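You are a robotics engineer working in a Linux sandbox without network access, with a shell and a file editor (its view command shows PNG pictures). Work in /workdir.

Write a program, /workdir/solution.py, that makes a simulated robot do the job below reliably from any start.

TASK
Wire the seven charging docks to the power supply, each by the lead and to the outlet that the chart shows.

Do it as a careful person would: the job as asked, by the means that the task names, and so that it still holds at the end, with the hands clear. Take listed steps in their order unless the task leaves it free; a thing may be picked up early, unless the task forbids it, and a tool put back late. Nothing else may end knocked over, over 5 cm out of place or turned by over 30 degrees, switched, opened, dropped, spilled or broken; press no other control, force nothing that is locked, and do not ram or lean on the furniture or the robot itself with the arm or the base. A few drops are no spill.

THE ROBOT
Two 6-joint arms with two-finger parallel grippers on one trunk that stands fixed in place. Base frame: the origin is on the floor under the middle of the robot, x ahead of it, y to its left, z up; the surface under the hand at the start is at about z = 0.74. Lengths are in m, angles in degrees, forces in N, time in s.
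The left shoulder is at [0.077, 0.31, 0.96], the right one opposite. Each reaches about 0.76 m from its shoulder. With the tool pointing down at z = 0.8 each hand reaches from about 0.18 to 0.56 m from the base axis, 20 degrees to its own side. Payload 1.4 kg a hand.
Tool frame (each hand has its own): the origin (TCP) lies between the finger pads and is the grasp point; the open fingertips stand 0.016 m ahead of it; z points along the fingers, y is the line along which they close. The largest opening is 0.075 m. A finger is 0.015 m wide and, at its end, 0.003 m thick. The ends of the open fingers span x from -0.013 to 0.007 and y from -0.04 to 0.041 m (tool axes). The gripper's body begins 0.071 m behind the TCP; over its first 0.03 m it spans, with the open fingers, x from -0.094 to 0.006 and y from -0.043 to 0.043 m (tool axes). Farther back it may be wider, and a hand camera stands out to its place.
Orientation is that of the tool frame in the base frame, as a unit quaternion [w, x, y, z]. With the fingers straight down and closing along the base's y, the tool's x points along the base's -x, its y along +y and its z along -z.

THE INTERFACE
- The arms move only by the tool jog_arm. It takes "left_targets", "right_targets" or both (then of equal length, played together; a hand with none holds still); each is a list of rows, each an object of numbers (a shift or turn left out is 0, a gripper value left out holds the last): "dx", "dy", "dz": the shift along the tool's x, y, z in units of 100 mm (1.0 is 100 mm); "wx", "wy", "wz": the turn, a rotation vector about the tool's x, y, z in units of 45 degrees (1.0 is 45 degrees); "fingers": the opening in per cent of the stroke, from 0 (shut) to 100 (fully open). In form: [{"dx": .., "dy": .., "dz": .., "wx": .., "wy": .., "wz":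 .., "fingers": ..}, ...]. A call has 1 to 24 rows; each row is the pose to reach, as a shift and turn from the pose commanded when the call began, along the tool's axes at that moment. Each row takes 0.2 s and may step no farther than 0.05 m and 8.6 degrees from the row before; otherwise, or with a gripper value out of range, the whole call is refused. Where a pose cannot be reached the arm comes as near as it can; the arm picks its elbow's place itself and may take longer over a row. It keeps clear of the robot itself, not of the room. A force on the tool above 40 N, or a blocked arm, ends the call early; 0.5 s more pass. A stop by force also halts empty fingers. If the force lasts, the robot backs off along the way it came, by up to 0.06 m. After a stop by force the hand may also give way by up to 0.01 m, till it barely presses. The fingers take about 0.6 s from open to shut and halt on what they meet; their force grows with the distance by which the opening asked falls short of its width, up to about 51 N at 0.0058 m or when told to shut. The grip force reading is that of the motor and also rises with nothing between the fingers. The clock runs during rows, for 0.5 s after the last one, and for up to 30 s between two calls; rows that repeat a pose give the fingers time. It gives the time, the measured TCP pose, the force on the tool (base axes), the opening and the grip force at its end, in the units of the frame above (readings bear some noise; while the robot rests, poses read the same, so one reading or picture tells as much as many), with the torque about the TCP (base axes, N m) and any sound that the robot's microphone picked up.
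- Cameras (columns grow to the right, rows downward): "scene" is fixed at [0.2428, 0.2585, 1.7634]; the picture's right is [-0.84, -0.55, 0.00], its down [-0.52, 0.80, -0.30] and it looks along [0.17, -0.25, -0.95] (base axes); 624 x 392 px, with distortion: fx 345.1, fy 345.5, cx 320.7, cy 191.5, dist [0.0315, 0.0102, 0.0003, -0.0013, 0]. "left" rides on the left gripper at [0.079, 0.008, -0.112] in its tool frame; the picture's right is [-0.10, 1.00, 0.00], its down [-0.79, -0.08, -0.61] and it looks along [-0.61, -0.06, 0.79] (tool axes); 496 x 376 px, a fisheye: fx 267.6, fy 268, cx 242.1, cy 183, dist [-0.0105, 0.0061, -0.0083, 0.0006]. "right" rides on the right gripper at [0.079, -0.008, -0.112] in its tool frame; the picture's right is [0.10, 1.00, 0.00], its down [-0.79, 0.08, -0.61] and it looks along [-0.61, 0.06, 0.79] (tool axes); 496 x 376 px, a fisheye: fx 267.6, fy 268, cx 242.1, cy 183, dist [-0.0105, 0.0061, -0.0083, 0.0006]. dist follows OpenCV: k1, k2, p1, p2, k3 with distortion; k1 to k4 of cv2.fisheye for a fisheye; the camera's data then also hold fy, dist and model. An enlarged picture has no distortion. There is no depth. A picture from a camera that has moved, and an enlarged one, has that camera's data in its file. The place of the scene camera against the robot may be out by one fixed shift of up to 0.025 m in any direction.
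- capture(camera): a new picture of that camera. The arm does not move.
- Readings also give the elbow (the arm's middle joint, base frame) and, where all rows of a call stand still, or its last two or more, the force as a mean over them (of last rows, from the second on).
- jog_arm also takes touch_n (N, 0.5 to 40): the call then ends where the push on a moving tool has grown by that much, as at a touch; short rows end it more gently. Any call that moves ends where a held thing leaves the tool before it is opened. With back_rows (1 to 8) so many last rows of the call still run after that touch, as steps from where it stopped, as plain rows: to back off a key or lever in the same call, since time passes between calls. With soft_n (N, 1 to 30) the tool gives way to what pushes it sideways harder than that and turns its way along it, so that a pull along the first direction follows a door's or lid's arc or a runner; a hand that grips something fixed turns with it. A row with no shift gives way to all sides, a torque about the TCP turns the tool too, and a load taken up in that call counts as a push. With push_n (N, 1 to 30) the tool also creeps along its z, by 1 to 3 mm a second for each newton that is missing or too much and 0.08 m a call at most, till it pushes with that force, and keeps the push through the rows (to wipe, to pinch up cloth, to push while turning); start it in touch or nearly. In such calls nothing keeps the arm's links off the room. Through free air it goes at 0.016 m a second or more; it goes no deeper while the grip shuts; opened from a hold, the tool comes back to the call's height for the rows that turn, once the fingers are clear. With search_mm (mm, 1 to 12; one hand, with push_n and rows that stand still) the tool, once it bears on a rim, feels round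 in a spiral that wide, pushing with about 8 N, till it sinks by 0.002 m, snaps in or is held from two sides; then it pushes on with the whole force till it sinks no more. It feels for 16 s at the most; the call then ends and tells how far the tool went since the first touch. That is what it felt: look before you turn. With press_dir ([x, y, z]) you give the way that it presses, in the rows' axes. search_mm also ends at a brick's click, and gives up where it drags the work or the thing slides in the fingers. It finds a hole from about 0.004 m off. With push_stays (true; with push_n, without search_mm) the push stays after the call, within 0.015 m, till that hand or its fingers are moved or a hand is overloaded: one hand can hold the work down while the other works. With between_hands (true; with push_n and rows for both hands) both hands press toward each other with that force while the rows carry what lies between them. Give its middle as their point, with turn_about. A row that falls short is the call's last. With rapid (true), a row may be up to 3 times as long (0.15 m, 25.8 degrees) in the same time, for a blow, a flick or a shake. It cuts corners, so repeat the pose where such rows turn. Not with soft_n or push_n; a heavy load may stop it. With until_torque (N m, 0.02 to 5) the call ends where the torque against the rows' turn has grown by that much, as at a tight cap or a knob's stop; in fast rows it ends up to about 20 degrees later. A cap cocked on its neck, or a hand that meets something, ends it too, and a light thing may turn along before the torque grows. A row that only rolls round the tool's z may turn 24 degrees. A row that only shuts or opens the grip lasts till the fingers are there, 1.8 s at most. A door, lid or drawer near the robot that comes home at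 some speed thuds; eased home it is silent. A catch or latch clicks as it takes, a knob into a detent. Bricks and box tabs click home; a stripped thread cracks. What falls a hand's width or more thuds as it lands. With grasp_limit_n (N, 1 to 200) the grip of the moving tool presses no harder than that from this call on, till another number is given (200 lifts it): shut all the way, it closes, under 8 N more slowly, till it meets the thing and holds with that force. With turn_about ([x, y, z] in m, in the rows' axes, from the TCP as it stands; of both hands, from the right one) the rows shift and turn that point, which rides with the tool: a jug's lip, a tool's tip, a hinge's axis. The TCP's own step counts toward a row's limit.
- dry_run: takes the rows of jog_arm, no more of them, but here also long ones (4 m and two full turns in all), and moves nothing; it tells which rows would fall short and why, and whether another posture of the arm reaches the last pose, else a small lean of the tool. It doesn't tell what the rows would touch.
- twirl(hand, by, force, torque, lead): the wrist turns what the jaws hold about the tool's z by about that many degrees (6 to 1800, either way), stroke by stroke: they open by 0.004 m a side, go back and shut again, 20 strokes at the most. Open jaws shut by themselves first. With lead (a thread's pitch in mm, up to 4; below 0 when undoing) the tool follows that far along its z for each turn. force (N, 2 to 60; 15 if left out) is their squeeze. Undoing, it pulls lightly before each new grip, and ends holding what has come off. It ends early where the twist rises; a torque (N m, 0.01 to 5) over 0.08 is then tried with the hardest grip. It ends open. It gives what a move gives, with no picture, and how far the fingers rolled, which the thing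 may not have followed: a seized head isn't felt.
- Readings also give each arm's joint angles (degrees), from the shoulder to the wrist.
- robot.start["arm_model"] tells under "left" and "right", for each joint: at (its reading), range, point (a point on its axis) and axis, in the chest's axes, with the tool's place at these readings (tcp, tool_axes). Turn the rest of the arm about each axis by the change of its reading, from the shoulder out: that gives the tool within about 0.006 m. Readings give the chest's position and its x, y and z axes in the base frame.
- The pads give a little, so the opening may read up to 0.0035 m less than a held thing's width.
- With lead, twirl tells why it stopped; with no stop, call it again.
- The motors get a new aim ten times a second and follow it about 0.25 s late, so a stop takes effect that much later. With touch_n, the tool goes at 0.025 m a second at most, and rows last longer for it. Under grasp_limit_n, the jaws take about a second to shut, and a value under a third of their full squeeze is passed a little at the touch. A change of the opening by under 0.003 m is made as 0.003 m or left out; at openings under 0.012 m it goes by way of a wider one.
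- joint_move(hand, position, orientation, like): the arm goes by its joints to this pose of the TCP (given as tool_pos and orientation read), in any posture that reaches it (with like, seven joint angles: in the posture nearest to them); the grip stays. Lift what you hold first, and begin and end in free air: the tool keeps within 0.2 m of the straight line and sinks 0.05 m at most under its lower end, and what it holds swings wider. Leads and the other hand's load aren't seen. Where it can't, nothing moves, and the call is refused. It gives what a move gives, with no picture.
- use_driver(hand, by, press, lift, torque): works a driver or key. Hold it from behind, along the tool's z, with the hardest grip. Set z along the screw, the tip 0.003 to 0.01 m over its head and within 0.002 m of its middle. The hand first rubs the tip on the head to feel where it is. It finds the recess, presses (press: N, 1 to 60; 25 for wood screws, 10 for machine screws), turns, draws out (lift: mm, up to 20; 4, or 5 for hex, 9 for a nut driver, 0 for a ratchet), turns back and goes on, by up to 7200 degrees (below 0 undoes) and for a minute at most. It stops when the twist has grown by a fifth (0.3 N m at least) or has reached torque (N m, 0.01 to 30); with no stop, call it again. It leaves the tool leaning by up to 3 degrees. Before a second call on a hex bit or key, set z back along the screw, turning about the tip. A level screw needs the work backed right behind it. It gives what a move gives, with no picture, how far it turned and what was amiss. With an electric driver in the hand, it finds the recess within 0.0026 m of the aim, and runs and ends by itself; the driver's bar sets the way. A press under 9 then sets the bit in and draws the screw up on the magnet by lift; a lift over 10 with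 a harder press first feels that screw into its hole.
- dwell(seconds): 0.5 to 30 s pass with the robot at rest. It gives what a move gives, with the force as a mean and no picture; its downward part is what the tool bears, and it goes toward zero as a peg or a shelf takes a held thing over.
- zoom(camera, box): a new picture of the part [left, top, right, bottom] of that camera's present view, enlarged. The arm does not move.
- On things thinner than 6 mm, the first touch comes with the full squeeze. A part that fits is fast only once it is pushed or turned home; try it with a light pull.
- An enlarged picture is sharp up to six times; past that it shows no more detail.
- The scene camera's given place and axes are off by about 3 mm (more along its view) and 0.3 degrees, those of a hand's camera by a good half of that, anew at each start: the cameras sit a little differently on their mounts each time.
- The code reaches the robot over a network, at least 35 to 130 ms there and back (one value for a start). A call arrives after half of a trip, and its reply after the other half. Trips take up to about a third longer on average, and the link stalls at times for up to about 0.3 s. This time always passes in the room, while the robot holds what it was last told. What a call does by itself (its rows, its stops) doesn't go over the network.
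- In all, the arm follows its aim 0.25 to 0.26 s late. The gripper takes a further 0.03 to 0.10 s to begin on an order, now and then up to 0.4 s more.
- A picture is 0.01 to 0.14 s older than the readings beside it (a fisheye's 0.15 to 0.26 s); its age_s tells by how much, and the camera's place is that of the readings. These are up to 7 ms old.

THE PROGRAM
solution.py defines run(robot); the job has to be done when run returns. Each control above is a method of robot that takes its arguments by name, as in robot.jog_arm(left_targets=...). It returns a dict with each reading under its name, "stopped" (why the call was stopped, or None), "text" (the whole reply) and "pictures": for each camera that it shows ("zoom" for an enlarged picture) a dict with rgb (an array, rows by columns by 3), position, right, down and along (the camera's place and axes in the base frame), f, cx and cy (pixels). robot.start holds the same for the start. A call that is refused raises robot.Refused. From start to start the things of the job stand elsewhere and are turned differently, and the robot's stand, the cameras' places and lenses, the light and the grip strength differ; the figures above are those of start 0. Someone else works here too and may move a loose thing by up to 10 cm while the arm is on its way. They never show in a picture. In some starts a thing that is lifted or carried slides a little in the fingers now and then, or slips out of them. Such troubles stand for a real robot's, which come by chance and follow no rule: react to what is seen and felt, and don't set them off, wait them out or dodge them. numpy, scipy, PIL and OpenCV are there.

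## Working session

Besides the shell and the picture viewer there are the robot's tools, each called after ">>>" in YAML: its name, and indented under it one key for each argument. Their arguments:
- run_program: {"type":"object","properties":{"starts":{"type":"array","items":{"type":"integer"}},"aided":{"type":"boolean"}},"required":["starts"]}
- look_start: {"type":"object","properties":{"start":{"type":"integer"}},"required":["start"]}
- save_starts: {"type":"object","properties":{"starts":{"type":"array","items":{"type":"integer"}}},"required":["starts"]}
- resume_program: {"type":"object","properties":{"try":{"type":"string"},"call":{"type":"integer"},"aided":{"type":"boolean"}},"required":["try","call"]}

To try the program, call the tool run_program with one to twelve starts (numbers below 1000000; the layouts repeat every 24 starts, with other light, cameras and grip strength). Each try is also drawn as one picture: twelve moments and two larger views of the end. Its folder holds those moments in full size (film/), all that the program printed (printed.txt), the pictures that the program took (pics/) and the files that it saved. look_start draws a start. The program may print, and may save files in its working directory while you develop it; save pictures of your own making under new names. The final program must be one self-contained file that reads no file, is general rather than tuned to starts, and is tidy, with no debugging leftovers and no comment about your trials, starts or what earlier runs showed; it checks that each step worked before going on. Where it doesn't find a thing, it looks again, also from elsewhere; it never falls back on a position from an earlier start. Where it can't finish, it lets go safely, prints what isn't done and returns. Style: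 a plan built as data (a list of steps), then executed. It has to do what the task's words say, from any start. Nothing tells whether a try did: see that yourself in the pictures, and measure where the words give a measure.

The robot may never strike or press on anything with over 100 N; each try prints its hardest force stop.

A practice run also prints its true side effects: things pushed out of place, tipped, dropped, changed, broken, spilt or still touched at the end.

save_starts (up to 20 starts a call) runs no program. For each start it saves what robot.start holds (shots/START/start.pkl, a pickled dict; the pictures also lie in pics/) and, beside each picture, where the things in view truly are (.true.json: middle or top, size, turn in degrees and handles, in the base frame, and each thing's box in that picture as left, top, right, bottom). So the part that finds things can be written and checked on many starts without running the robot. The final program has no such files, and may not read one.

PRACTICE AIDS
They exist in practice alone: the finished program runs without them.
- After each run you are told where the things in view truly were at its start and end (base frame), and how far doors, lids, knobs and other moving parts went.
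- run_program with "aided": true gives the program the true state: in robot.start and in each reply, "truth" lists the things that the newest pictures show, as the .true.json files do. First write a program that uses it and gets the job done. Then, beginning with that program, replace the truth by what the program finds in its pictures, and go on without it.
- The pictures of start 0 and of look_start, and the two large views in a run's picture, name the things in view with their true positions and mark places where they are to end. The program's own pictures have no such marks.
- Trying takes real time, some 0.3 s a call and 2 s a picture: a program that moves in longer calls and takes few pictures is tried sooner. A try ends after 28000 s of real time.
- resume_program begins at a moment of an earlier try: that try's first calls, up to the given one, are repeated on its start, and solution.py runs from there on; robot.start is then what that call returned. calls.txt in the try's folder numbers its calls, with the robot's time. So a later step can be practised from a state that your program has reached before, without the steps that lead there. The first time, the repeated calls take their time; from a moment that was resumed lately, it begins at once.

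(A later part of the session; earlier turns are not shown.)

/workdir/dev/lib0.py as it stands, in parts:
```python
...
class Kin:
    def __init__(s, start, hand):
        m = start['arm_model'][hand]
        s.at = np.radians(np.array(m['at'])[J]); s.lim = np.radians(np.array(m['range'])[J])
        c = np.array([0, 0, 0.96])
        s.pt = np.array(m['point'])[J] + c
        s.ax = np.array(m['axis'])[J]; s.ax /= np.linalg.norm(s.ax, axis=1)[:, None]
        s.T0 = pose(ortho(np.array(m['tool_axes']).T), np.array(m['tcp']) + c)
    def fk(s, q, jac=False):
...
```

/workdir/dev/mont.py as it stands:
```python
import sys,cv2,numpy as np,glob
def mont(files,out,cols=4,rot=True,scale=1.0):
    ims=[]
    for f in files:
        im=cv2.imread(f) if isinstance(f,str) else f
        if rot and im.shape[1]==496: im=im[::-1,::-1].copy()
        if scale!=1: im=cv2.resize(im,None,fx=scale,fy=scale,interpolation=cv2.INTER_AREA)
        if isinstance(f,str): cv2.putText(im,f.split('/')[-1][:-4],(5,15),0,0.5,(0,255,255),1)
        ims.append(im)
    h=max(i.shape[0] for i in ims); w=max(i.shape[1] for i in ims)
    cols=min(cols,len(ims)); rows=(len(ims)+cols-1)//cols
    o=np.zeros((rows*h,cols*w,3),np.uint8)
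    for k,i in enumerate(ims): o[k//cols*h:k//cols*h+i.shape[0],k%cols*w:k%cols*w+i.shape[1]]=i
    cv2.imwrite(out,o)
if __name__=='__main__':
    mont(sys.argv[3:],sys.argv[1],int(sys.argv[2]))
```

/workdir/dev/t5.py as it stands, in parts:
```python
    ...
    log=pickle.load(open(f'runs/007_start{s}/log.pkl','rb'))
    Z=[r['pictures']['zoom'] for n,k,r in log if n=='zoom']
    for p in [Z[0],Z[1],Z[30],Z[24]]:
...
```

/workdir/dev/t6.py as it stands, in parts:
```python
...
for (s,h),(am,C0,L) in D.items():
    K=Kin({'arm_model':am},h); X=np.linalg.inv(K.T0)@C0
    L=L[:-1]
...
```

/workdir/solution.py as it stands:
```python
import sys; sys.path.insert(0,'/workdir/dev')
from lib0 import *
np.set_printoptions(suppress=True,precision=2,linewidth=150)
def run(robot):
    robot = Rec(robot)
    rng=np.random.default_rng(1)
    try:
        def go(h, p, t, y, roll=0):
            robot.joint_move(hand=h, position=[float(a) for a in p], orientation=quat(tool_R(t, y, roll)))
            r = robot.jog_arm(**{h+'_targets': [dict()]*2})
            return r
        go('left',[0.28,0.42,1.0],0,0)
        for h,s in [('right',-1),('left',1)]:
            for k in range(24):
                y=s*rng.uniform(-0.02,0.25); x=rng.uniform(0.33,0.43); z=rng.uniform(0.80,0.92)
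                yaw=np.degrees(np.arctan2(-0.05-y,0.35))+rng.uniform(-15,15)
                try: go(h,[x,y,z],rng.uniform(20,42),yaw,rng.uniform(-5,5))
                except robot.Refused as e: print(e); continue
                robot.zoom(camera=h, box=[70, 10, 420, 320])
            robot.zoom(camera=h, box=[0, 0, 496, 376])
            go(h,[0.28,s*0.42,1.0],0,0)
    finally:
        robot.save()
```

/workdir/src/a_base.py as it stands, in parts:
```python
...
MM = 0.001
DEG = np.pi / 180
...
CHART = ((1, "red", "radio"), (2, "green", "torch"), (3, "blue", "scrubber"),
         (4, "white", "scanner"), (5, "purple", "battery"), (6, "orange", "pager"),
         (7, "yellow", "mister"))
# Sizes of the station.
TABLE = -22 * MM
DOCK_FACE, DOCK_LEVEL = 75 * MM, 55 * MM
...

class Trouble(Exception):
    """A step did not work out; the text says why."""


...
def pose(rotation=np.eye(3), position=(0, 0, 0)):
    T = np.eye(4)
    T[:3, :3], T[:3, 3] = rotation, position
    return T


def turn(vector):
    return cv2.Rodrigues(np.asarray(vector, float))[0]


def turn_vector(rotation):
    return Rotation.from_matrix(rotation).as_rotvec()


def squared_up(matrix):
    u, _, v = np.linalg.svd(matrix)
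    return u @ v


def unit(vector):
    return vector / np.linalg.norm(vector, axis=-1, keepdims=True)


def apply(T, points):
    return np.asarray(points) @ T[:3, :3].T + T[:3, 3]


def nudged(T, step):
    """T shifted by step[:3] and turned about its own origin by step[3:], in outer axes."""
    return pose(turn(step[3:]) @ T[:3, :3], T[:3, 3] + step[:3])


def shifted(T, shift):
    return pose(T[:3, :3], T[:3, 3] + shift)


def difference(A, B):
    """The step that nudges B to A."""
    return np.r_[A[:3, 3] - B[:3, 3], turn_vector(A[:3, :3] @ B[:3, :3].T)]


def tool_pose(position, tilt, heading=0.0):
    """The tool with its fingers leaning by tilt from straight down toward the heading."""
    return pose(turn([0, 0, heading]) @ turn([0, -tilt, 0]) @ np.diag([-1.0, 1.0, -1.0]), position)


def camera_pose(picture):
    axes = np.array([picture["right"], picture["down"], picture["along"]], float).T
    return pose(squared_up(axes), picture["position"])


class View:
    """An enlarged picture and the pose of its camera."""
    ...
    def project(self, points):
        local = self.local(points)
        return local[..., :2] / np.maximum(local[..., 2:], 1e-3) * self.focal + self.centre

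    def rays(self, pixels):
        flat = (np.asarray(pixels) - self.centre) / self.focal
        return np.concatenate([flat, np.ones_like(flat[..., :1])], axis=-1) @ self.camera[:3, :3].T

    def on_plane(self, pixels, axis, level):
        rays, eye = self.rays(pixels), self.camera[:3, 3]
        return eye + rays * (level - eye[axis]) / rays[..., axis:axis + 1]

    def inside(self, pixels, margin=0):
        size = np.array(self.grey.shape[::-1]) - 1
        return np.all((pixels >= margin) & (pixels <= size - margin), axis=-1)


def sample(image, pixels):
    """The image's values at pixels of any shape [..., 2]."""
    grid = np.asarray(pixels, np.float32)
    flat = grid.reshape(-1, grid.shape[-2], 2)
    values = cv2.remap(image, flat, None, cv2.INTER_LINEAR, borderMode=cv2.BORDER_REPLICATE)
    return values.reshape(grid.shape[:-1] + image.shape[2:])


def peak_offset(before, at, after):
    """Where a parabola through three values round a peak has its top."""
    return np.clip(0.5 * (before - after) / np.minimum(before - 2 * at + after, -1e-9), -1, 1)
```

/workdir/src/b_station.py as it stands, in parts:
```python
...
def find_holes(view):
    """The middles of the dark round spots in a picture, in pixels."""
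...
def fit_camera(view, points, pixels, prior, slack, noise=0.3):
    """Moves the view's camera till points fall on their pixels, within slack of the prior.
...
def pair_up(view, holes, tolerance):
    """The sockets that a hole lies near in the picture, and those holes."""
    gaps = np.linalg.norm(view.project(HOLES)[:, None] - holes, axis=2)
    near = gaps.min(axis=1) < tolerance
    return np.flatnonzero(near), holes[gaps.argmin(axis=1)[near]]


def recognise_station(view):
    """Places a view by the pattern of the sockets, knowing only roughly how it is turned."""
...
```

```bash
cd /workdir; cat > src/c_plugs.py <<'EOF'
# -------------------------------------------------------------------------- seeing the plugs

# A plug's frame lies in the middle of its body, with x toward the barrel.
RADIUS, HALF, BARREL, RELIEF = 7.5 * MM, 14 * MM, 10 * MM, 10 * MM
HUES = {"red": 0, "orange": 23, "yellow": 50, "green": 138, "blue": 220, "purple": 275}
COLOURS = tuple(colour for _, colour, _ in CHART)


def plug_pose(x, y, z, heading, pitch=0.0):
    return pose(turn([0, 0, heading]) @ turn([0, -pitch, 0]), [x, y, z])


def heading_of(T):
    return np.arctan2(T[1, 0], T[0, 0])


def pitch_of(T):
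    return np.arcsin(np.clip(T[2, 0], -1, 1))


def colour_layers(view):
    """For each lead, an image that falls off at the lead's edge, and a mask of its colour."""
    if not hasattr(view, "layers"):
        rgb = cv2.GaussianBlur(view.rgb, (0, 0), 0.8)
        top = rgb.max(axis=2)
        plain = (top - rgb.min(axis=2) < 0.3 * top) & (top > 60)
        cast = np.median(rgb[plain], axis=0) if plain.sum() > 500 else np.ones(3)
        rgb = (rgb * cast.mean() / cast).astype(np.float32)
        hue, saturation, value = cv2.split(cv2.cvtColor(rgb, cv2.COLOR_RGB2HSV))
        off = np.abs((hue - np.array(list(HUES.values()))[:, None, None] + 180) % 360 - 180)
        chroma = saturation * value
        vivid = (saturation > 0.3) & (chroma > 15)
        view.layers = {}
        for k, colour in enumerate(HUES):
            own = (off.argmin(axis=0) == k) & (off[k] < 35)
            softened = cv2.GaussianBlur(own.astype(np.float32), (0, 0), 0.7)
            view.layers[colour] = (chroma * np.minimum(1, 2 * softened), own & vivid)
        light = rgb.min(axis=2)
        small = cv2.resize(light, None, fx=0.125, fy=0.125, interpolation=cv2.INTER_AREA)
        reach = 30 * MM * view.focal / (view.camera[2, 3] - TABLE + 0.05) / 8
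        ground = ndimage.percentile_filter(small, 60, size=int(np.clip(2 * reach, 9, 45)))
        ground = cv2.resize(cv2.GaussianBlur(ground, (0, 0), 2), light.shape[::-1])
        view.layers["white"] = (light, (light > 1.13 * ground + 2) & (saturation < 0.2))
    return view.layers


def outline(view, plug):
    """Points on the outline of a plug's body, in the plug's frame, with their picture normals."""
    eye = apply(np.linalg.inv(plug), view.camera[:3, 3])
    facing = np.arctan2(eye[2], eye[1])
    spread = np.arccos(min(1.0, RADIUS / np.hypot(eye[1], eye[2])))
    points, tangents = [], []
    for angle in (facing - spread, facing + spread):
        for x in np.linspace(-HALF + 2 * MM, HALF - 2 * MM, 14):
            points.append([x, RADIUS * np.cos(angle), RADIUS * np.sin(angle)])
            tangents.append([1, 0, 0])
    for end in (-1, 1):
        far_rim = end * eye[0] > HALF
        middle, span = (facing + np.pi, np.pi - spread) if far_rim else (facing, spread)
        rim = RADIUS - 0.15 * MM
        for angle in middle + span * np.linspace(-0.85, 0.85, 16):
            points.append([end * (HALF - 0.15 * MM), rim * np.cos(angle), rim * np.sin(angle)])
            tangents.append([0, -np.sin(angle), np.cos(angle)])
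    points, tangents = np.array(points), np.array(tangents)
    pixels = view.project(apply(plug, points))
    along = unit(view.project(apply(plug, points + 0.1 * MM * tangents)) - pixels)
    normals = np.c_[along[:, 1], -along[:, 0]]
    outward = np.sum(normals * (pixels - view.project(plug[:3, 3])), axis=1)
    normals *= np.sign(outward)[:, None]

    # Where the strain relief leaves the body there is no edge to see.
    root, tail = view.project(apply(plug, [[-HALF, 0, 0], [-HALF - 25 * MM, 0, 0]]))
    share = np.clip((pixels - root) @ (tail - root) / np.sum((tail - root) ** 2), 0, 1)
    gap = np.linalg.norm(pixels - root - share[:, None] * (tail - root), axis=1)
    free = gap > 4.2 * MM * view.focal / view.local(plug[:3, 3])[2]
    return points[free], normals[free]


def fit_plug(view, colour, prior, slack, reach=4 * MM):
    """Fits a plug's outline to the picture's edges, within slack (plug axes) of the prior.

    Returns the pose and the share of the outline that lies on an edge.
    """
    layer, plug, slack = colour_layers(view)[colour][0], prior, np.asarray(slack)
    step, agreement = np.zeros(6), 0.0

    def moved(step):
        return prior @ pose(turn(step[3:]), step[:3])

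    for window in reach * np.array([1, 0.7, 0.45, 0.3, 0.2]) + 0.4 * MM:
        points, normals = outline(view, plug)
        pixels, scale = view.project(apply(plug, points)), view.focal / view.local(plug[:3, 3])[2]
        if not (scale > 0 and view.inside(pixels, 2).mean() > 0.7):
            return prior, 0.0
        offsets = np.arange(-np.ceil(window * scale) - 2, np.ceil(window * scale) + 2.1, 0.5)
        profile = sample(layer, pixels[:, None] + normals[:, None] * offsets[:, None])
        fall = -ndimage.gaussian_filter1d(profile, max(1.5, 0.25 * MM * scale), axis=1, order=1)
        favoured = fall * np.exp(-0.5 * (offsets / (window * scale)) ** 2)
        each, at = np.arange(len(points)), 1 + favoured[:, 1:-1].argmax(axis=1)
        strength = fall[each, at]
        edge = offsets[at] + 0.5 * peak_offset(fall[each, at - 1], strength, fall[each, at + 1])
        trust = np.clip(strength / max(0.5 * np.percentile(strength, 75), 1.0), 0, 1)
        trust *= view.inside(pixels, 2)
        found = pixels + normals * edge[:, None]

        def misses(step):
            return np.sum((view.project(apply(moved(step), points)) - found) * normals, axis=1)

        noise = max(0.5, 0.15 * window * scale)
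        for _ in range(4):
            miss = misses(step)
            slope = np.array([misses(step + 1e-5 * e) - miss for e in np.eye(6)]).T / 1e-5
            weight = trust ** 2 / noise ** 2 / (1 + (miss / noise) ** 2) / 4
            normal = slope.T @ (slope * weight[:, None]) + np.diag(slack ** -2.0)
            step = step - np.linalg.solve(normal, slope.T @ (weight * miss) + step / slack ** 2)
        plug = moved(step)
        agreement = np.mean((np.abs(misses(step)) < max(1.0, 0.4 * MM * scale)) & (trust > 0.4))
    return plug, agreement


def likeness(view, mask, plugs):
    """How well each of several plug poses explains a colour mask: about 1 at best."""
    plugs = np.asarray(plugs)
    axis, middle = plugs[:, None, :3, 0], plugs[:, None, :3, 3]
    sight = unit(middle - view.camera[:3, 3])
    across = unit(np.cross(axis, sight))
    overhang = RADIUS * np.abs(np.sum(axis * sight, -1)) / np.linalg.norm(np.cross(axis, sight), axis=-1)

    def share(xs, ys, beyond=0):
        x, y = (grid.ravel() * MM for grid in np.meshgrid(xs, ys))
        x = x + beyond * overhang
        return sample(mask, view.project(middle + axis * x[..., None] + across * y[:, None])).mean(axis=1)

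    body = share([-12, -6, 0, 6, 12], [-5, 0, 5])
    flanks = share([-10, -3, 3, 10], [-10, 10])
    nose = share([17, 21], [-3, 0, 3], 1)
    tail = share([-17, -20, -23], [0], -1)
    shoulders = share([-18, -22], [-6.5, 6.5], -1)
    return 0.8 * body + 0.2 * tail - 0.6 * flanks - 0.4 * nose - 0.3 * shoulders


def find_plugs(view, colour, area):
    """The plugs of one colour that lie in an area (x0, x1, y0, y1): (pose, agreement) each."""
    level = TABLE + RADIUS
    xs, ys = np.arange(area[0], area[1], MM), np.arange(area[2], area[3], MM)
    ground = np.stack(np.broadcast_arrays(xs[:, None], ys, level), axis=-1)
    pixels = view.project(ground)
    mask = colour_layers(view)[colour][1].astype(np.float32)
    flat = (sample(mask, pixels) > 0.5) & view.inside(pixels)
    depth = cv2.GaussianBlur(ndimage.distance_transform_edt(flat).astype(np.float32), (0, 0), 1.5)
    peaks = (depth == ndimage.maximum_filter(depth, size=11)) & (depth > 3.3) & (depth < 14)
    slack = np.r_[10 * MM, 10 * MM, 2.5 * MM, 1e-6, 6 * DEG, 20 * DEG]
    plugs = []
    for x, y, _ in ground[peaks][np.argsort(-depth[peaks])][:8]:
        if any(np.hypot(*(plug[:2, 3] - (x, y))) < 12 * MM for plug, _ in plugs):
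            continue
        trials = np.array([shifted(plug, plug[:3, 0] * along + plug[:3, 1] * aside)
                           for plug in (plug_pose(x, y, level, h * DEG) for h in range(0, 360, 10))
                           for along in np.arange(-12, 13, 3) * MM for aside in (-2 * MM, 0, 2 * MM)])
        scores = likeness(view, mask, trials)
        if scores.max() > 0.5:
            plug, agreement = fit_plug(view, colour, trials[scores.argmax()], slack, 3 * MM)
            if agreement > 0.5 and all(np.linalg.norm(plug[:3, 3] - p[:3, 3]) > 11 * MM for p, _ in plugs):
                plugs.append((plug, agreement))
    return plugs


EOF
cat > src/d_arm.py <<'EOF'
# ----------------------------------------------------------------------------------- the arms

JOINTS = [0, 1, 3, 4, 5, 6]  # the readings hold a third joint that does not exist
STROKE = 75 * MM


class Arm:
    """One arm with its camera. It moves to true poses in the station frame.

    The true pose is base @ chain(joints + offsets), with the base, the joints' offsets and the
    camera's mount learned from every picture that shows the station.
    """

    def __init__(self, robot, name):
        self.robot, self.name = robot, name
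        self.side = 1 if name == "left" else -1
        start = robot.start
        model = start["arm_model"][name]
        chest = pose(squared_up(np.array(start["chest axes"]).T), start["chest position"])
        self.zero = np.array(model["at"])[JOINTS] * DEG
        self.limits = np.array(model["range"])[JOINTS].T * DEG
        self.pivots = apply(chest, np.array(model["point"])[JOINTS])
        self.axes = unit(np.array(model["axis"])[JOINTS] @ chest[:3, :3].T)
        self.home = chest @ pose(squared_up(np.array(model["tool_axes"]).T), model["tcp"])
        self.lens = start["pictures"][name]
        self.mount = np.linalg.inv(self.home) @ camera_pose(self.lens)
        self.errors = np.zeros(18)
        self.sightings = []
        self.friction = np.array([[0.45, 0.95, 0.75, 0.7, 0.68, 0.5]] * 2) * DEG
        self.joints = self.zero
        self.read(start)
        self.command = self.chain(self.joints)[0]

    # Kinematics.

    def chain(self, joints):
        """The tool's pose in the base frame at these joint angles, and its Jacobian."""
        T, axes, pivots = np.eye(4), [], []
        for axis, pivot, angle in zip(self.axes, self.pivots, joints - self.zero):
            axes.append(T[:3, :3] @ axis)
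            pivots.append(apply(T, pivot))
            R = turn(axis * angle)
            T = T @ pose(R, pivot - R @ pivot)
        T = T @ self.home
        return T, np.vstack([np.cross(axes, T[:3, 3] - np.array(pivots)).T, np.transpose(axes)])

    def solve(self, T, joints):
        """The joint angles for a pose in the base frame, and whether they reach it."""
        for _ in range(30):
            reached, jacobian = self.chain(joints)
            error = difference(T, reached)
            if np.abs(error).max() < 1e-5:
                return joints, True
            step = np.linalg.solve(jacobian.T @ jacobian + 1e-5 * np.eye(6), jacobian.T @ error)
            joints = np.clip(joints + step * min(1, 0.5 / np.abs(step).max()), *self.limits)
        return joints, False

    def true_poses(self, joints, errors):
        """The true poses of the tool and of the camera."""
        tool = pose(turn(errors[3:6]), errors[:3]) @ self.chain(joints + errors[6:12])[0]
        return tool, tool @ pose(turn(errors[15:]), errors[12:15]) @ self.mount

    @property
    def base(self):
        return pose(turn(self.errors[3:6]), self.errors[:3])

    @property
    def tool(self):
        return self.true_poses(self.joints, self.errors)[0]

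    @property
    def camera(self):
        return self.true_poses(self.joints, self.errors)[1]

    def joints_for(self, T, near=None):
        offsets = self.errors[6:12]
        near = self.joints if near is None else near
        joints, reached = self.solve(np.linalg.inv(self.base) @ T, near + offsets)
        return joints - offsets, reached

    def ease(self, T):
        """How far the joints stay from their limits at a true pose; below 0 if out of reach."""
        joints, reached = self.joints_for(T, np.array([0, 35, 100, 25, 90, 0]) * DEG)
        low, high = joints - self.limits[0], self.limits[1] - joints
        low[2] -= 22 * DEG
        return min(low.min(), high.min()) if reached else -1.0

    # Readings and calibration.

    def read(self, reply):
        w, x, y, z = reply[f"{self.name}_orientation"]
        T = pose(Rotation.from_quat([x, y, z, w]).as_matrix(), reply[f"{self.name}_tool_pos"])
        self.joints = self.solve(T, np.array(reply[f"{self.name}_joint angles"])[JOINTS] * DEG)[0]
        self.width = reply[f"{self.name}_width"]
        self.reply = reply

    def learn(self, camera, information):
        """Takes in one more true camera pose, measured at the present joint angles."""
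        floor = np.diag(np.r_[[0.4 * MM] * 3, [0.13 * DEG] * 3] ** 2)
        spread = np.linalg.inv(information + np.diag([1e2] * 3 + [1e1] * 3)) + floor
        self.sightings.append((self.joints, camera, np.linalg.cholesky(np.linalg.inv(spread)).T))
        scale = np.r_[[1.0] * 3, 1 * DEG, 1 * DEG, 20 * DEG, 0.2 * DEG, [0.8 * DEG] * 2,
                      [3 * DEG] * 3, [1.5 * MM] * 3, [0.2 * DEG] * 3]

        def misfit(errors):
            return np.array([weight @ difference(seen, self.true_poses(joints, errors)[1])
                             for joints, seen, weight in self.sightings[-40:] + self.sightings[:-40][:10]])

        for _ in range(3 if len(self.sightings) < 4 else 1):
            miss = misfit(self.errors)
            slope = np.array([(misfit(self.errors + 1e-6 * e) - miss).ravel() for e in np.eye(18)]).T / 1e-6
            size = np.linalg.norm(miss, axis=1)
            weight = np.repeat(1 / (1 + (size / (8 + 2 * np.median(size))) ** 2), 6)
            if len(self.sightings) < 8:
                weight[:] = 1
            normal = slope.T @ (slope * weight[:, None]) + np.diag(scale ** -2)
            pull = slope.T @ (weight * miss.ravel()) + self.errors / scale ** 2
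            self.errors = self.errors - np.linalg.solve(normal, pull)

    def look(self, points=None, box=None):
        """An enlarged picture round these points of the station frame, or of this box."""
        if box is None:
            local = apply(np.linalg.inv(self.camera), points)
            radial = np.maximum(np.hypot(local[:, 0], local[:, 1]), 1e-9)
            bent = np.arctan2(radial, local[:, 2]) / radial * self.lens["f"]
            pixels = local[:, :2] * bent[:, None] + (self.lens["cx"], self.lens["cy"])
            size = np.array(self.lens["rgb"].shape[1::-1])
            low, high = (np.clip(corner, 0, size) for corner in (pixels.min(axis=0), pixels.max(axis=0)))
            half = np.maximum((high - low) / 2, 40)
            middle = np.clip((low + high) / 2, half, size - half)
            box = np.r_[middle - half, middle + half]
        reply = self.robot.zoom(camera=self.name, box=[int(round(side)) for side in box])
        picture = reply["pictures"]["zoom"]
        self.joints = self.solve(camera_pose(picture) @ np.linalg.inv(self.mount), self.joints)[0]
        return View(picture, self.camera)

    # Motion.

    def send(self, commands, opening=None, **options):
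        """Plays commanded poses (base frame) as rows. Returns why it stopped early, or None."""
        steps, last = [], self.command
        for T in commands:
            gap = difference(T, last)
            count = int(max(np.linalg.norm(gap[:3]) / 0.045, np.linalg.norm(gap[3:]) / (8 * DEG))) + 1
            steps += [nudged(last, gap * (k + 1) / count) for k in range(count)]
            last = T
        for first in range(0, len(steps), 24):
            rows = []
            for T in steps[first:first + 24]:
                local = np.linalg.inv(self.command) @ T
                values = np.r_[local[:3, 3] / 0.1, turn_vector(local[:3, :3]) / (45 * DEG)]
                rows.append(dict(zip(("dx", "dy", "dz", "wx", "wy", "wz"), map(float, values))))
                if opening is not None:
                    rows[-1]["fingers"] = float(100 * opening / STROKE)
            self.read(self.robot.jog_arm(**{f"{self.name}_targets": rows}, **options))
            self.command = T
            if self.reply["stopped"]:
                self.command = self.chain(self.joints)[0]
                return self.reply["stopped"]
        return None

    def track(self, path, free=True, **options):
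        """Follows a path of joint angles, leading each joint by the lag its friction causes."""
        commands, last, way = [], self.joints, np.zeros(6)
        for joints in path:
            moving = np.abs(joints - last) > 0.04 * DEG
            way = np.where(moving, np.sign(joints - last), way)
            last = np.where(moving, joints, last)
            aim = joints + way * np.where(way > 0, *self.friction)
            commands.append(self.chain(aim)[0])
        stopped = self.send(commands, **options)
        if free and not stopped:
            for j in np.flatnonzero(way):
                lag = np.clip(way[j] * (aim[j] - self.joints[j]), 0.1 * DEG, 1.8 * DEG)
                self.friction[int(way[j] < 0), j] += 0.35 * (lag - self.friction[int(way[j] < 0), j])
        return stopped

    def move(self, *targets, pace=30 * MM, **options):
        """Goes along straight lines through true poses, pace metres a row, and ends gently."""
        path, last, joints = [], self.tool, self.joints
        for target in targets:
            gap = difference(target, last)
            count = int(max(np.linalg.norm(gap[:3]) / pace, np.linalg.norm(gap[3:]) / (6 * DEG))) + 1
            shares = list(np.arange(1, count + 1) / count)
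            if target is targets[-1] and count > 1:
                shares[-1:] = [1 - 0.45 / count, 1 - 0.12 / count, 1]
            for share in shares:
                joints, reached = self.joints_for(nudged(last, gap * share), joints)
                path.append(joints)
            if not reached:
                raise Trouble(f"the {self.name} arm does not reach there")
            last = target
        return self.track(path, **options)

    def trim(self, target, point, tolerance, tries=5):
        """Brings a point of the tool within tolerance (per station axis) of its place at target.

        The wrist does the fine part, since the big joints stick and then jump.
        """
        goal = apply(target, point)
        for _ in range(tries):
            tool = self.tool
            error = np.r_[goal - apply(tool, point), difference(target, tool)[3:]]
            allowed = np.r_[tolerance, [2 * DEG] * 3]
            if np.all(np.abs(error) < allowed):
                return True
            jacobian = self.chain(self.joints + self.errors[6:12])[1]
            linear, angular = self.base[:3, :3] @ jacobian[:3], self.base[:3, :3] @ jacobian[3:]
            linear = linear + np.cross(angular.T, tool[:3, :3] @ point).T
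            slope = np.vstack([linear, angular]) / allowed[:, None]
            options = []
            for joints in ([3, 4], [0, 3, 4, 5], [0, 2, 3, 4, 5], [0, 1, 3, 4, 5], range(6)):
                step = np.zeros(6)
                step[joints] = np.linalg.lstsq(slope[:, joints], error / allowed, rcond=None)[0]
                options.append((np.abs(slope @ step - error / allowed).max() > 0.7, len(options), step))
            step = options[-1][2] if min(options)[0] else min(options)[2]
            self.track([self.joints + step])
        return False

    def grip(self, opening, **options):
        return self.send([self.command] * 2, opening, **options)


EOF
cat > dev/tail_rec.py <<'EOF'


# ---- development recorder
import pickle as _pickle, time as _time, traceback as _tb
np.set_printoptions(suppress=True, precision=2, linewidth=170)
_LOG = {"calls": [], "views": []}
class _Rec:
    def __init__(s, robot):
        s.r = robot; s.start = robot.start; s.Refused = robot.Refused
    def __getattr__(s, n):
        def f(**k):
            t = _time.time()
            r = getattr(s.r, n)(**k)
            _LOG["calls"].append((n, k, {a: b for a, b in r.items() if a != "pictures"}, _time.time() - t))
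            return r
        return f
_look = Arm.look
def _rec_look(self, *a, **k):
    v = _look(self, *a, **k)
    import sys
    d = dict(hand=self.name, camera0=v.camera.copy(), tool=self.tool, focal=v.focal, centre=v.centre, n=len(_LOG["calls"]), width=self.width,
             tag="/".join(sys._getframe(i).f_code.co_name for i in (3, 2, 1)), view=v)
    for old in _LOG["views"][-8:-7]:
        if "view" in old: old["camera"] = old.pop("view").camera
    _LOG["views"].append(d)
    return v
Arm.look = _rec_look
def say(*a):
    print(f"[c{len(_LOG['calls'])} v{len(_LOG['views']) - 1}]", *a)
_run = run
def run(robot):
    t = _time.time()
    try:
        _run(_Rec(robot))
    finally:
        for d in _LOG["views"]:
            if "view" in d: d["camera"] = d.pop("view").camera
        _pickle.dump(_LOG, open("log.pkl", "wb"))
        print("real time", round(_time.time() - t), "in calls", round(sum(c[3] for c in _LOG["calls"])))
EOF
cat > dev/t7.py <<'EOF'
import sys; sys.path.insert(0,'/workdir/dev')
import pickle,time
from mont import mont
exec(open('src/a_base.py').read()+open('src/b_station.py').read()+open('src/c_plugs.py').read())
np.set_printoptions(suppress=True,precision=1,linewidth=170)
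ims=[]
for run,ks in [('004_start16',[1,2,9]),('007_start0',[1,30]),('007_start6',[0,1,30])]:
    log=pickle.load(open(f'runs/{run}/log.pkl','rb'))
    Z=[r['pictures']['zoom'] for n,k,r in log if n=='zoom']
    for k in ks:
        p=Z[k]
        v=View(p,camera_pose(p)); im=p['rgb'][:,:,::-1].copy()
        if recognise_station(v) is None: continue
        t=time.time()
        for c in COLOURS:
            for plug,a in find_plugs(v,c,(-0.3,0.04,-0.4,0.4)):
                print(run,k,c,plug[:3,3]*1000,round(heading_of(plug)/DEG),round(pitch_of(plug)/DEG,1),round(a,2))
                for u in v.project(apply(plug,outline(v,plug)[0])): im[int(round(u[1]))%496,int(round(u[0]))%496]=(255,255,0)
                cv2.circle(im,tuple(v.project(apply(plug,[0.024,0,0])).round().astype(int)),2,(0,0,255),-1)
        print(time.time()-t)
        ims.append(im)
mont(ims,'v/a.png',4)
EOF
python3 dev/t7.py
```

```text
004_start16 1 green [-65.1 -21.5 -18.1] 22 -0.9 1.0
004_start16 1 green [-82.9  21.3 -18.2] 23 -0.5 1.0
004_start16 1 yellow [-55.  101.1 -15.8] -2 -2.2 0.76
0.4304368495941162
004_start16 2 red [ 21.1 224.1 -16.4] 14 -2.5 1.0
004_start16 2 green [-65.5 -22.1 -17.7] 21 -1.4 1.0
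004_start16 2 green [-83.4  20.6 -17.7] 22 -1.0 0.83
004_start16 2 yellow [-50.8 147.5 -16.8] -1 -1.5 1.0
004_start16 2 yellow [-53.7 101.9 -17.2] -3 -1.0 1.0
0.4510080814361572
004_start16 9 green [-65.7 -22.1 -18. ] 21 -4.0 1.0
004_start16 9 yellow [-54.1 101.8 -16.9] -3 -2.3 0.96
0.45780515670776367
007_start0 1 red [ 13.8 216.  -15.2] 34 -5.0 1.0
007_start0 1 green [-71.1  30.1 -16.1] 15 -4.5 1.0
007_start0 1 green [-66.2 -15.7 -16.3] 12 -5.2 1.0
007_start0 1 white [-44.1  16.3 -15.3] 99 -2.1 0.57
007_start0 1 white [-87.5 -71.8 -15.1] -1 -4.0 1.0
007_start0 1 white [ 33.  208.  -14.4] 57 3.5 0.84
007_start0 1 white [ -91.5 -116.9  -15.7] -3 -3.1 0.96
007_start0 1 purple [ -28.1 -278.3  -17.5] -23 -4.3 1.0
007_start0 1 purple [ -48.1 -320.5  -17.4] -25 -2.7 1.0
007_start0 1 orange [ -47.9 -168.8  -16.5] -10 -5.2 1.0
007_start0 1 orange [ -58.4 -213.5  -17.1] -12 -3.8 1.0
0.6194682121276855
007_start0 30 red [ 16.1 217.1 -16.7] 20 -1.5 1.0
007_start0 30 blue [-117.6  159.8  -17.8] 4 1.1 1.0
007_start0 30 blue [-122.2  207.2  -17.3] 4 0.1 0.96
007_start0 30 white [ -90.5 -118.2  -16.6] -12 -1.8 0.65
007_start0 30 white [-82.6 -80.3 -12.4] 124 -2.8 0.59
007_start0 30 white [-56.   51.2 -14.9] -13 4.6 0.65
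007_start0 30 white [-87.5  97.1 -13.1] -163 -2.2 0.58
007_start0 30 white [  7.3 240.2 -12. ] -112 4.7 0.56
007_start0 30 purple [ -33.3 -270.8  -15.6] -31 -0.7 0.59
007_start0 30 yellow [-39.   66.3 -17.3] -1 -1.1 1.0
007_start0 30 yellow [-40.  113.3 -17.1] 0 -1.2 1.0
0.6930546760559082
007_start6 0 red [  3.7 313.4 -15.5] 42 -4.3 1.0
007_start6 0 red [ 22.8 271.  -16. ] 52 -11.2 1.0
007_start6 0 green [-26.5  38.7 -17.2] -20 -2.3 1.0
007_start6 0 green [-44.2  -4.1 -17.3] -21 -2.5 1.0
007_start6 0 white [  1.8 210.1 -13.3] 75 5.8 0.52
007_start6 0 white [-20.7  65.8 -15.3] 97 4.5 0.61
007_start6 0 white [-34.3   8.  -12.3] -24 0.7 0.61
007_start6 0 white [ -68.4 -124.   -16. ] 2 -0.9 0.98
007_start6 0 white [-70.  -78.2 -16.2] 2 -0.3 1.0
007_start6 0 yellow [-92.4 130.8 -16.3] -27 4.3 1.0
007_start6 0 yellow [-109.    87.6  -16.2] -27 5.2 1.0
0.6030488014221191
007_start6 1 red [ 30.2 276.5 -15.6] 43 -5.6 1.0
007_start6 1 green [-27.   38.  -16.4] -15 -4.1 1.0
007_start6 1 green [-44.6  -4.6 -16.5] -16 -5.1 1.0
007_start6 1 white [  -9.6 -227.8  -13.9] 161 -3.9 0.63
007_start6 1 white [ -67.4 -124.3  -16.5] 2 -4.1 1.0
007_start6 1 white [-35.5  59.3 -15.2] -1 0.3 0.52
007_start6 1 white [-69.4 -78.4 -16.3] 3 -3.8 0.91
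007_start6 1 purple [  23.  -265.2  -16.5] -14 -2.8 1.0
007_start6 1 purple [  36.4 -220.4  -16.6] -18 -3.2 1.0
007_start6 1 orange [ -40.4 -209.5  -16.8] 6 -3.5 1.0
007_start6 1 orange [ -47.6 -165.5  -16.7] 2 -3.8 1.0
007_start6 1 yellow [-109.8   86.2  -15.7] -22 0.9 1.0
0.6102910041809082
007_start6 30 red [ 33.3 277.6 -16.9] 29 -3.2 1.0
007_start6 30 red [  6.8 315.9 -17.1] 32 -2.3 1.0
007_start6 30 green [-41.7  -8.5 -16.9] -28 -2.2 1.0
007_start6 30 green [-23.   33.6 -17.3] -26 -2.5 1.0
007_start6 30 blue [-97.6 221.7 -18.3] -36 -1.7 0.98
007_start6 30 blue [-125.9  185.8  -18.3] -35 0.6 0.98
007_start6 30 white [-62.2 -89.6 -16. ] -27 -6.9 0.63
007_start6 30 white [-103.9   61.4  -12.1] -177 -5.8 0.58
007_start6 30 white [ 13.6 250.9 -14.4] 22 -3.6 0.67
007_start6 30 white [-45.8  28.  -15.3] -42 -2.7 0.65
007_start6 30 purple [  33.8 -223.9  -16.3] -48 -4.8 1.0
007_start6 30 orange [ -42.9 -184.4  -12.9] 89 6.2 0.69
007_start6 30 orange [ -36.2 -193.5  -14.6] 3 -0.8 0.52
007_start6 30 yellow [-106.3   84.2  -17.6] -22 -0.1 1.0
007_start6 30 yellow [-90.6 129.  -17.1] -22 -1.3 1.0
0.6368057727813721
```

View /workdir/v/a.png

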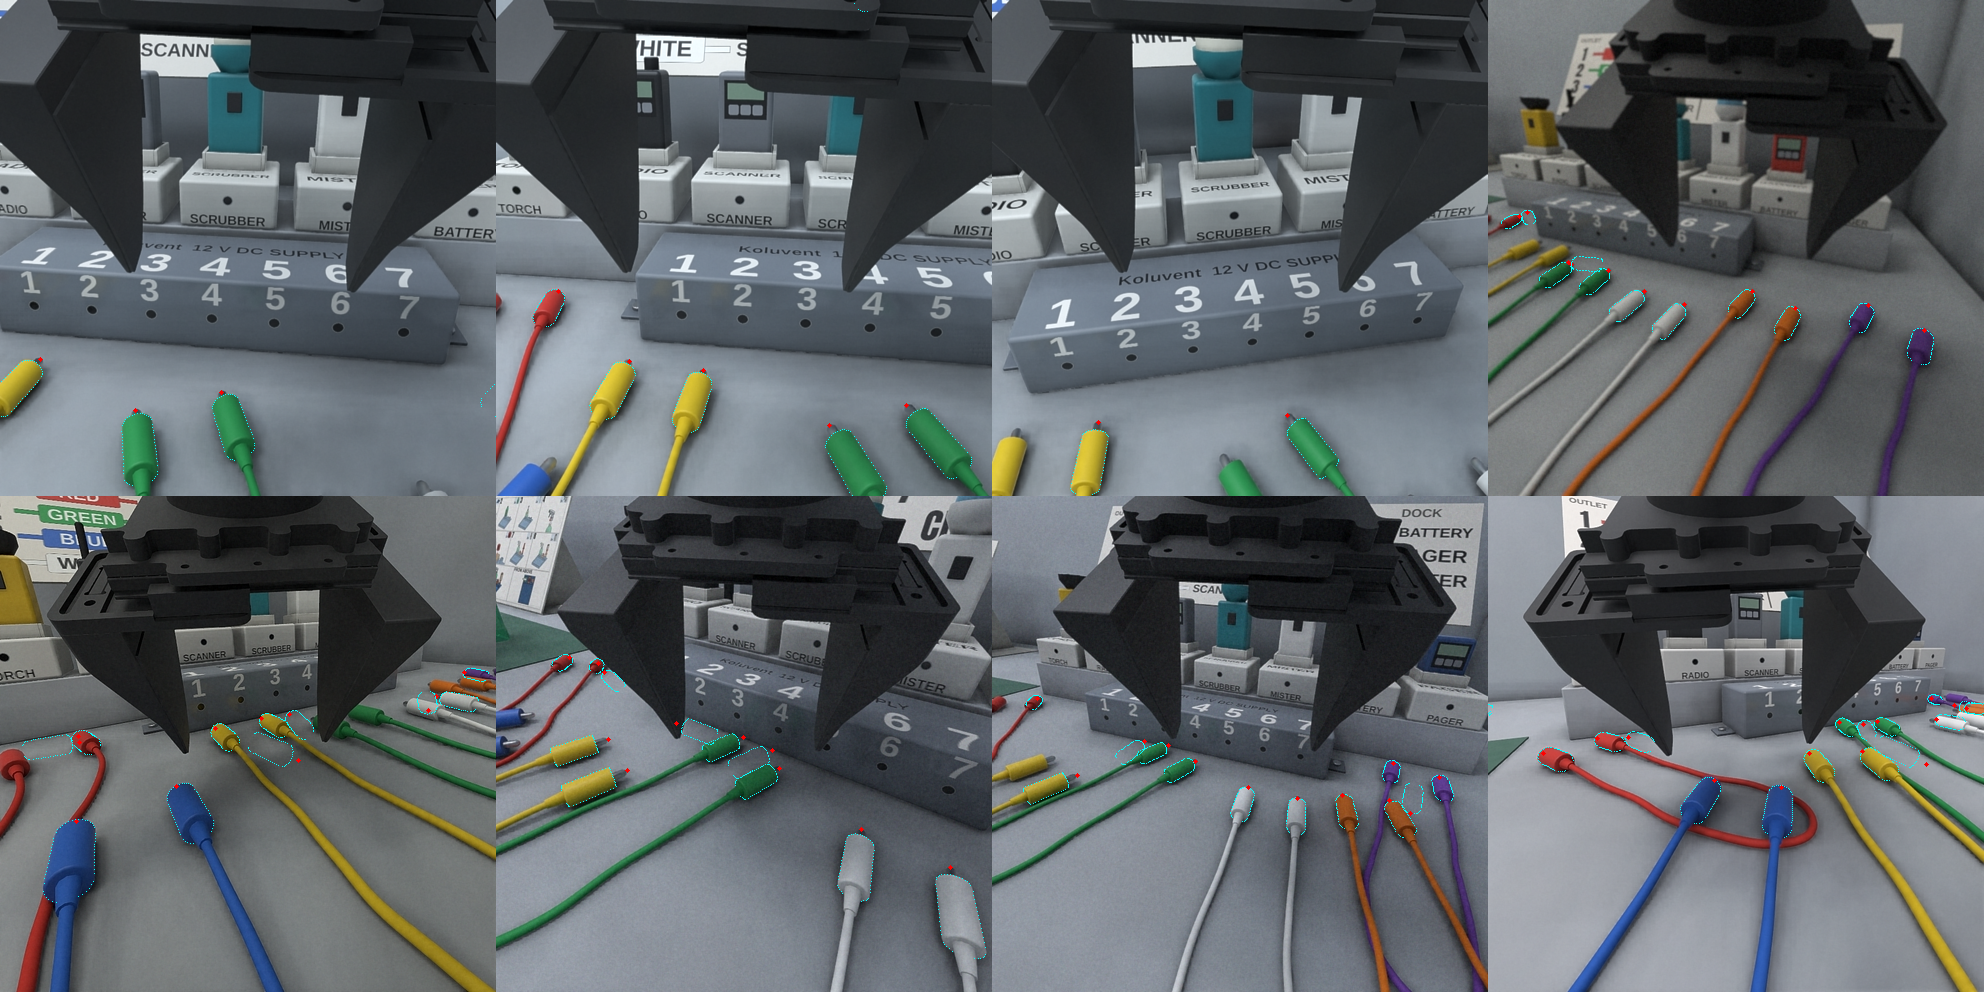

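```bash
cd /workdir; python3 - <<'EOF'
s=open('src/c_plugs.py').read()
a=s.index('        small = cv2.resize(light'); b=s.index('        view.layers["white"]')
s=s[:a]+'''        ground = table_brightness(view, light, saturation < 0.2)
'''+s[b:]
s=s.replace('''def colour_layers(view):''','''def table_brightness(view, light, plain):
    """How bright the bare table would be at each pixel."""
    step = 6
    rows, columns = np.mgrid[:light.shape[0]:step, :light.shape[1]:step]
    pixels = np.stack([columns, rows], axis=-1)
    spots = view.on_plane(pixels, 2, TABLE)
    bare = plain[::step, ::step] & (view.rays(pixels)[..., 2] < -0.1) & ~on_station(spots)
    values = light[::step, ::step]
    if bare.sum() < 50:
        return np.full_like(light, np.median(light))
    ground = np.full_like(values, np.percentile(values[bare], 65))
    for blur, low, high in ((14, 0.55, 1.35), (8, 0.75, 1.2), (6, 0.85, 1.12)):
        weight = (bare & (values > low * ground) & (values < high * ground)).astype(np.float32)
        total, count = (cv2.GaussianBlur(image, (0, 0), blur) for image in (values * weight, weight))
        ground = (total + 0.02 * ground) / (count + 0.02)
    return cv2.resize(ground, light.shape[::-1])


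def colour_layers(view):''')
s=s.replace("light > 1.13 * ground + 2","light > 1.14 * ground + 2")
open('src/c_plugs.py','w').write(s)
s=open('src/a_base.py').read()
s=s.replace("TABLE = -22 * MM","TABLE = -25 * MM")
s=s.replace('''class Trouble(''','''def on_station(spots, margin=0.0):
    """Whether spots of the table lie under or behind the supply or the docks' riser."""
    x, y = spots[..., 0] + margin, np.abs(spots[..., 1]) - margin
    return ((x > 0) & (y < 150 * MM)) | (x > 70 * MM)


class Trouble(''')
open('src/a_base.py','w').write(s)
EOF
for h in 14 13.5 13; do sed "s/7.5 \* MM, 14 \* MM/7.5 * MM, $h * MM/" src/c_plugs.py > /tmp/c.py; sed "s#src/c_plugs.py#/tmp/c.py#" dev/t7.py > /tmp/t.py; python3 /tmp/t.py > /tmp/o.txt;  grep -E " (1.0|0.9.)$" /tmp/o.txt | tr -d '[]' | awk '{z+=$6;p+=$8;pp+=$8*$8;n++} END{print z/n,p/n,sqrt(pp/n-p*p/n/n),n}'; done; grep white /tmp/o.txt
```

```text
-18.5667 -1.06458 2.88238 48
-18.0875 0.51875 3.22462 48
-18.1 1.30488 3.28596 41
007_start0 1 white [-85.8 -70.7 -16.4] -6 0.5 1.0
007_start0 1 white [ -89.8 -116.2  -16.9] -6 1.5 0.96
007_start0 30 white [ -85.  -127.1  -18.8] -8 -1.5 0.67
007_start0 30 white [-73.2 -89.7 -19.2] -24 -6.5 0.69
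007_start6 0 white [ -67.6 -124.   -16.1] 3 1.7 0.84
007_start6 0 white [-69.9 -78.1 -15.9] 3 4.8 0.87
007_start6 1 white [ -19.7 -186.2  -17.5] 145 -2.2 0.57
007_start6 1 white [ -64.8 -124.3  -18.3] 3 -1.1 0.98
007_start6 1 white [-61.9 -77.9 -18.2] 2 -0.0 0.56
007_start6 30 white [ -54.7 -103.9  -20.4] 72 7.4 0.89
```

```bash
cd /workdir; sed -i 's/end \* (HALF - 0.15 \* MM)/end * (HALF - 0.5 * MM)/' src/c_plugs.py
cat > src/e_cell.py <<'EOF'
# ------------------------------------------------------------------- getting to know the place

TILT = 30 * DEG
WIDE = (95, 20, 395, 320)  # a part of the hand camera's picture round the fingers


def box_round(middle, reach):
    return np.asarray(middle) + np.array(list(np.ndindex(2, 2, 2))) * 2 * np.asarray(reach) - reach


def take_bearings(arm, view):
    """Places a view by the sockets it shows and teaches the arm. Returns whether that worked."""
    prior = view.camera
    if len(arm.sightings) < 5:
        result = recognise_station(view)
    else:
        holes, result = find_holes(view), None
        slack = np.r_[[2 * MM] * 3, [0.6 * DEG] * 3]
        for tolerance in (0.025, 0.008, 0.003):
            which, pixels = pair_up(view, holes, tolerance * view.focal) if len(holes) else ([], [])
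            result = fit_camera(view, HOLES[which], pixels, prior, slack) if len(which) >= 2 else None
        view.placed = result is not None
    if result is None:
        view.camera = prior
        return False
    if len(arm.sightings) == 0:
        arm.errors[:3] = view.camera[:3, 3] - prior[:3, 3]
    arm.learn(view.camera, result[1])
    return True


def park(arm):
    """Lifts a hand out of the other one's way, beside its own shoulder."""
    rest = arm.base @ tool_pose([0.30, arm.side * 0.36, 1.0], 0)
    if np.linalg.norm(arm.tool[:3, 3] - rest[:3, 3]) > 30 * MM:
        lifted = shifted(arm.tool, [0, 0, max(0, rest[2, 3] - 0.1 - arm.tool[2, 3])])
        arm.move(lifted, rest, pace=45 * MM)


def calibrate(arm):
    """Finds the station and looks at it from several postures to learn the arm's errors."""
    for x, y, z in ((0.36, 0.08, 0.92), (0.36, -0.03, 0.92), (0.33, 0.2, 0.92), (0.3, 0.08, 0.95)):
        arm.move(tool_pose([x, arm.side * y, z], 25 * DEG), pace=45 * MM)
        if take_bearings(arm, arm.look(box=WIDE)):
            break
    else:
        raise Trouble(f"the {arm.name} hand does not find the power supply")
    for x, y, z, tilt, heading in ((-90, 0, 110, 35, -15), (-70, 60, 80, 20, 10), (-80, 150, 90, 35, -15),
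                                   (-90, 200, 130, 20, -35), (-130, 120, 150, 10, 0), (-70, 90, 90, 35, 0),
                                   (-60, 20, 80, 30, 0)):
        target = tool_pose(np.array([x, arm.side * y, z]) * MM, tilt * DEG, arm.side * heading * DEG)
        if arm.ease(target) > 0:
            arm.move(target, pace=40 * MM)
            take_bearings(arm, arm.look(box=WIDE))
    if len(arm.sightings) < 5:
        raise Trouble(f"the {arm.name} hand sees too little of the station")


EOF
cat > dev/exp1.py <<'EOF'
def held_prior():
    return np.linalg.inv(tool_pose([0,0,0],TILT))@pose(position=[0.007,0,-0.0105])
def run(robot):
    R, L = Arm(robot,'right'), Arm(robot,'left')
    park(L); calibrate(R); arm=R
    say(R.errors*np.r_[[1000]*3,[57.3]*9,[1000]*3,[57.3]*3], R.friction/DEG)
    arm.move(tool_pose([-0.11,0,0.13],15*DEG))
    v=arm.look(box_round([-0.08,0,TABLE],[0.08,0.13,0]))
    P=find_plugs(v,'green',(-0.25,0,-0.3,0.3)); say([(p[:3,3]*1000,heading_of(p)/DEG,a) for p,a in P])
    for (plug,_),sock in zip(P,['outlet 4','scrubber dock']):
        def grasp(plug): return tool_pose(np.r_[(plug[:3,3]-0.007*plug[:3,0])[:2],TABLE+0.0172],TILT,heading_of(plug))
        G=grasp(plug)
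        arm.move(shifted(G,[0,0,0.08]),shifted(G,[0,0,0.03]),opening=0.026)
        v=arm.look(box_round(plug[:3,3],[0.03,0.035,0.02]))
        plug,a=fit_plug(v,'green',plug,np.r_[10 * MM, 10 * MM, 2.5 * MM, 1e-6, 6 * DEG, 20 * DEG]); say('close',plug[:3,3]*1000,heading_of(plug)/DEG,pitch_of(plug)/DEG,a)
        G=grasp(plug)
        say('trim',arm.trim(shifted(G,[0,0,0.03]),np.zeros(3),np.array([1.5,1,5])*MM), difference(arm.tool,G)*np.r_[[1000]*3,[57.3]*3])
        arm.move(shifted(G,[0,0,-0.002]),pace=0.008,free=False); say('down',difference(arm.tool,G)*np.r_[[1000]*3,[57.3]*3],arm.reply['right_wrist_force'])
        v=arm.look(box_round(plug[:3,3],[0.025,0.025,0.02]))
        arm.grip(0); say('grip',arm.width,arm.reply['right_finger_force'],arm.reply['stopped'])
        arm.move(shifted(arm.tool,[0,0,0.06]),pace=0.015)
        v=arm.look(box_round((arm.tool@held_prior())[:3,3],[0.02,0.02,0.015]))
        p,a=fit_plug(v,'green',arm.tool@held_prior(),np.r_[5*MM,2*MM,4*MM,1e-6,8*DEG,3*DEG])
        H=np.linalg.inv(arm.tool)@p; say('held',difference(tool_pose([0,0,0],TILT)@H,np.eye(4))*np.r_[[1000]*3,[57.3]*3],a,arm.width)
        S=SOCKETS[sock]
        def at(gap): return pose(position=S-[HALF+BARREL+gap,0,0])@np.linalg.inv(H)
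        tip=apply(H,[HALF+BARREL,0,0])
        def err(): return (apply(arm.tool,tip)-S)*1000, difference(arm.tool@H,np.eye(4))[3:]/DEG
        arm.move(shifted(at(0.04),[0,0,0.04]),at(0.035),at(0.012),pace=0.02); say('pre',err())
        v=arm.look(box_round(S,[0.01,0.06,0.04])); c0=v.camera; ok=take_bearings(arm,v); say('bear',ok,difference(v.camera,c0)*np.r_[[1000]*3,[57.3]*3])
        p,a=fit_plug(v,'green',arm.tool@H,np.r_[3*MM,2*MM,2*MM,1e-6,4*DEG,3*DEG]); say('seen',(apply(p,[HALF+BARREL,0,0])-S)*1000,a, err())
        arm.move(at(0.004),pace=0.004); say('near',err())
        say('trim',arm.trim(at(0.004),tip,np.array([2,.6,.6])*MM),err())
        v=arm.look(box_round(S,[0.01,0.06,0.04]))
        d=arm.tool[:3,:3].T@[1,0,0]
        t0=arm.reply['time_s']
        st=arm.send([arm.command]*5,push_n=15,search_mm=4,press_dir=[float(x) for x in d]); say('push',st,err(),arm.reply['time_s']-t0)
        print('\n'.join(l for l in arm.reply['text'].split('\n') if not l.startswith('left') and not l.startswith('chest')))
        v=arm.look(box_round(S,[0.01,0.06,0.04])); take_bearings(arm,v)
        p,a=fit_plug(v,'green',arm.tool@H,np.r_[3*MM,2*MM,2*MM,1e-6,4*DEG,3*DEG]); say('seen',(apply(p,[HALF+BARREL,0,0])-S)*1000,a, err())
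        arm.command=arm.chain(arm.joints)[0]
        arm.grip(0.022); say('open',err(),arm.reply['right_wrist_force'])
        arm.move(shifted(arm.tool,[-0.01,0,0.03]),pace=0.008)
        v=arm.look(box_round(S,[0.01,0.06,0.04])); take_bearings(arm,v)
        p,a=fit_plug(v,'green',pose(position=S-[HALF,0,0]),np.r_[5*MM,1*MM,1*MM,1e-6,4*DEG,3*DEG]); say('after',(apply(p,[HALF+BARREL,0,0])-S)*1000,a)
        arm.move(shifted(arm.tool,[-0.02,0,0.05]))
        robot.capture(camera='scene')
EOF
cat > dev/build.sh <<'EOF'
#!/bin/bash
cd /workdir
cat src/[a-e]_*.py $1 dev/tail_rec.py > solution.py
python3 -m py_compile solution.py
EOF
chmod +x dev/build.sh; dev/build.sh dev/exp1.py
```

```text
(no output)
```

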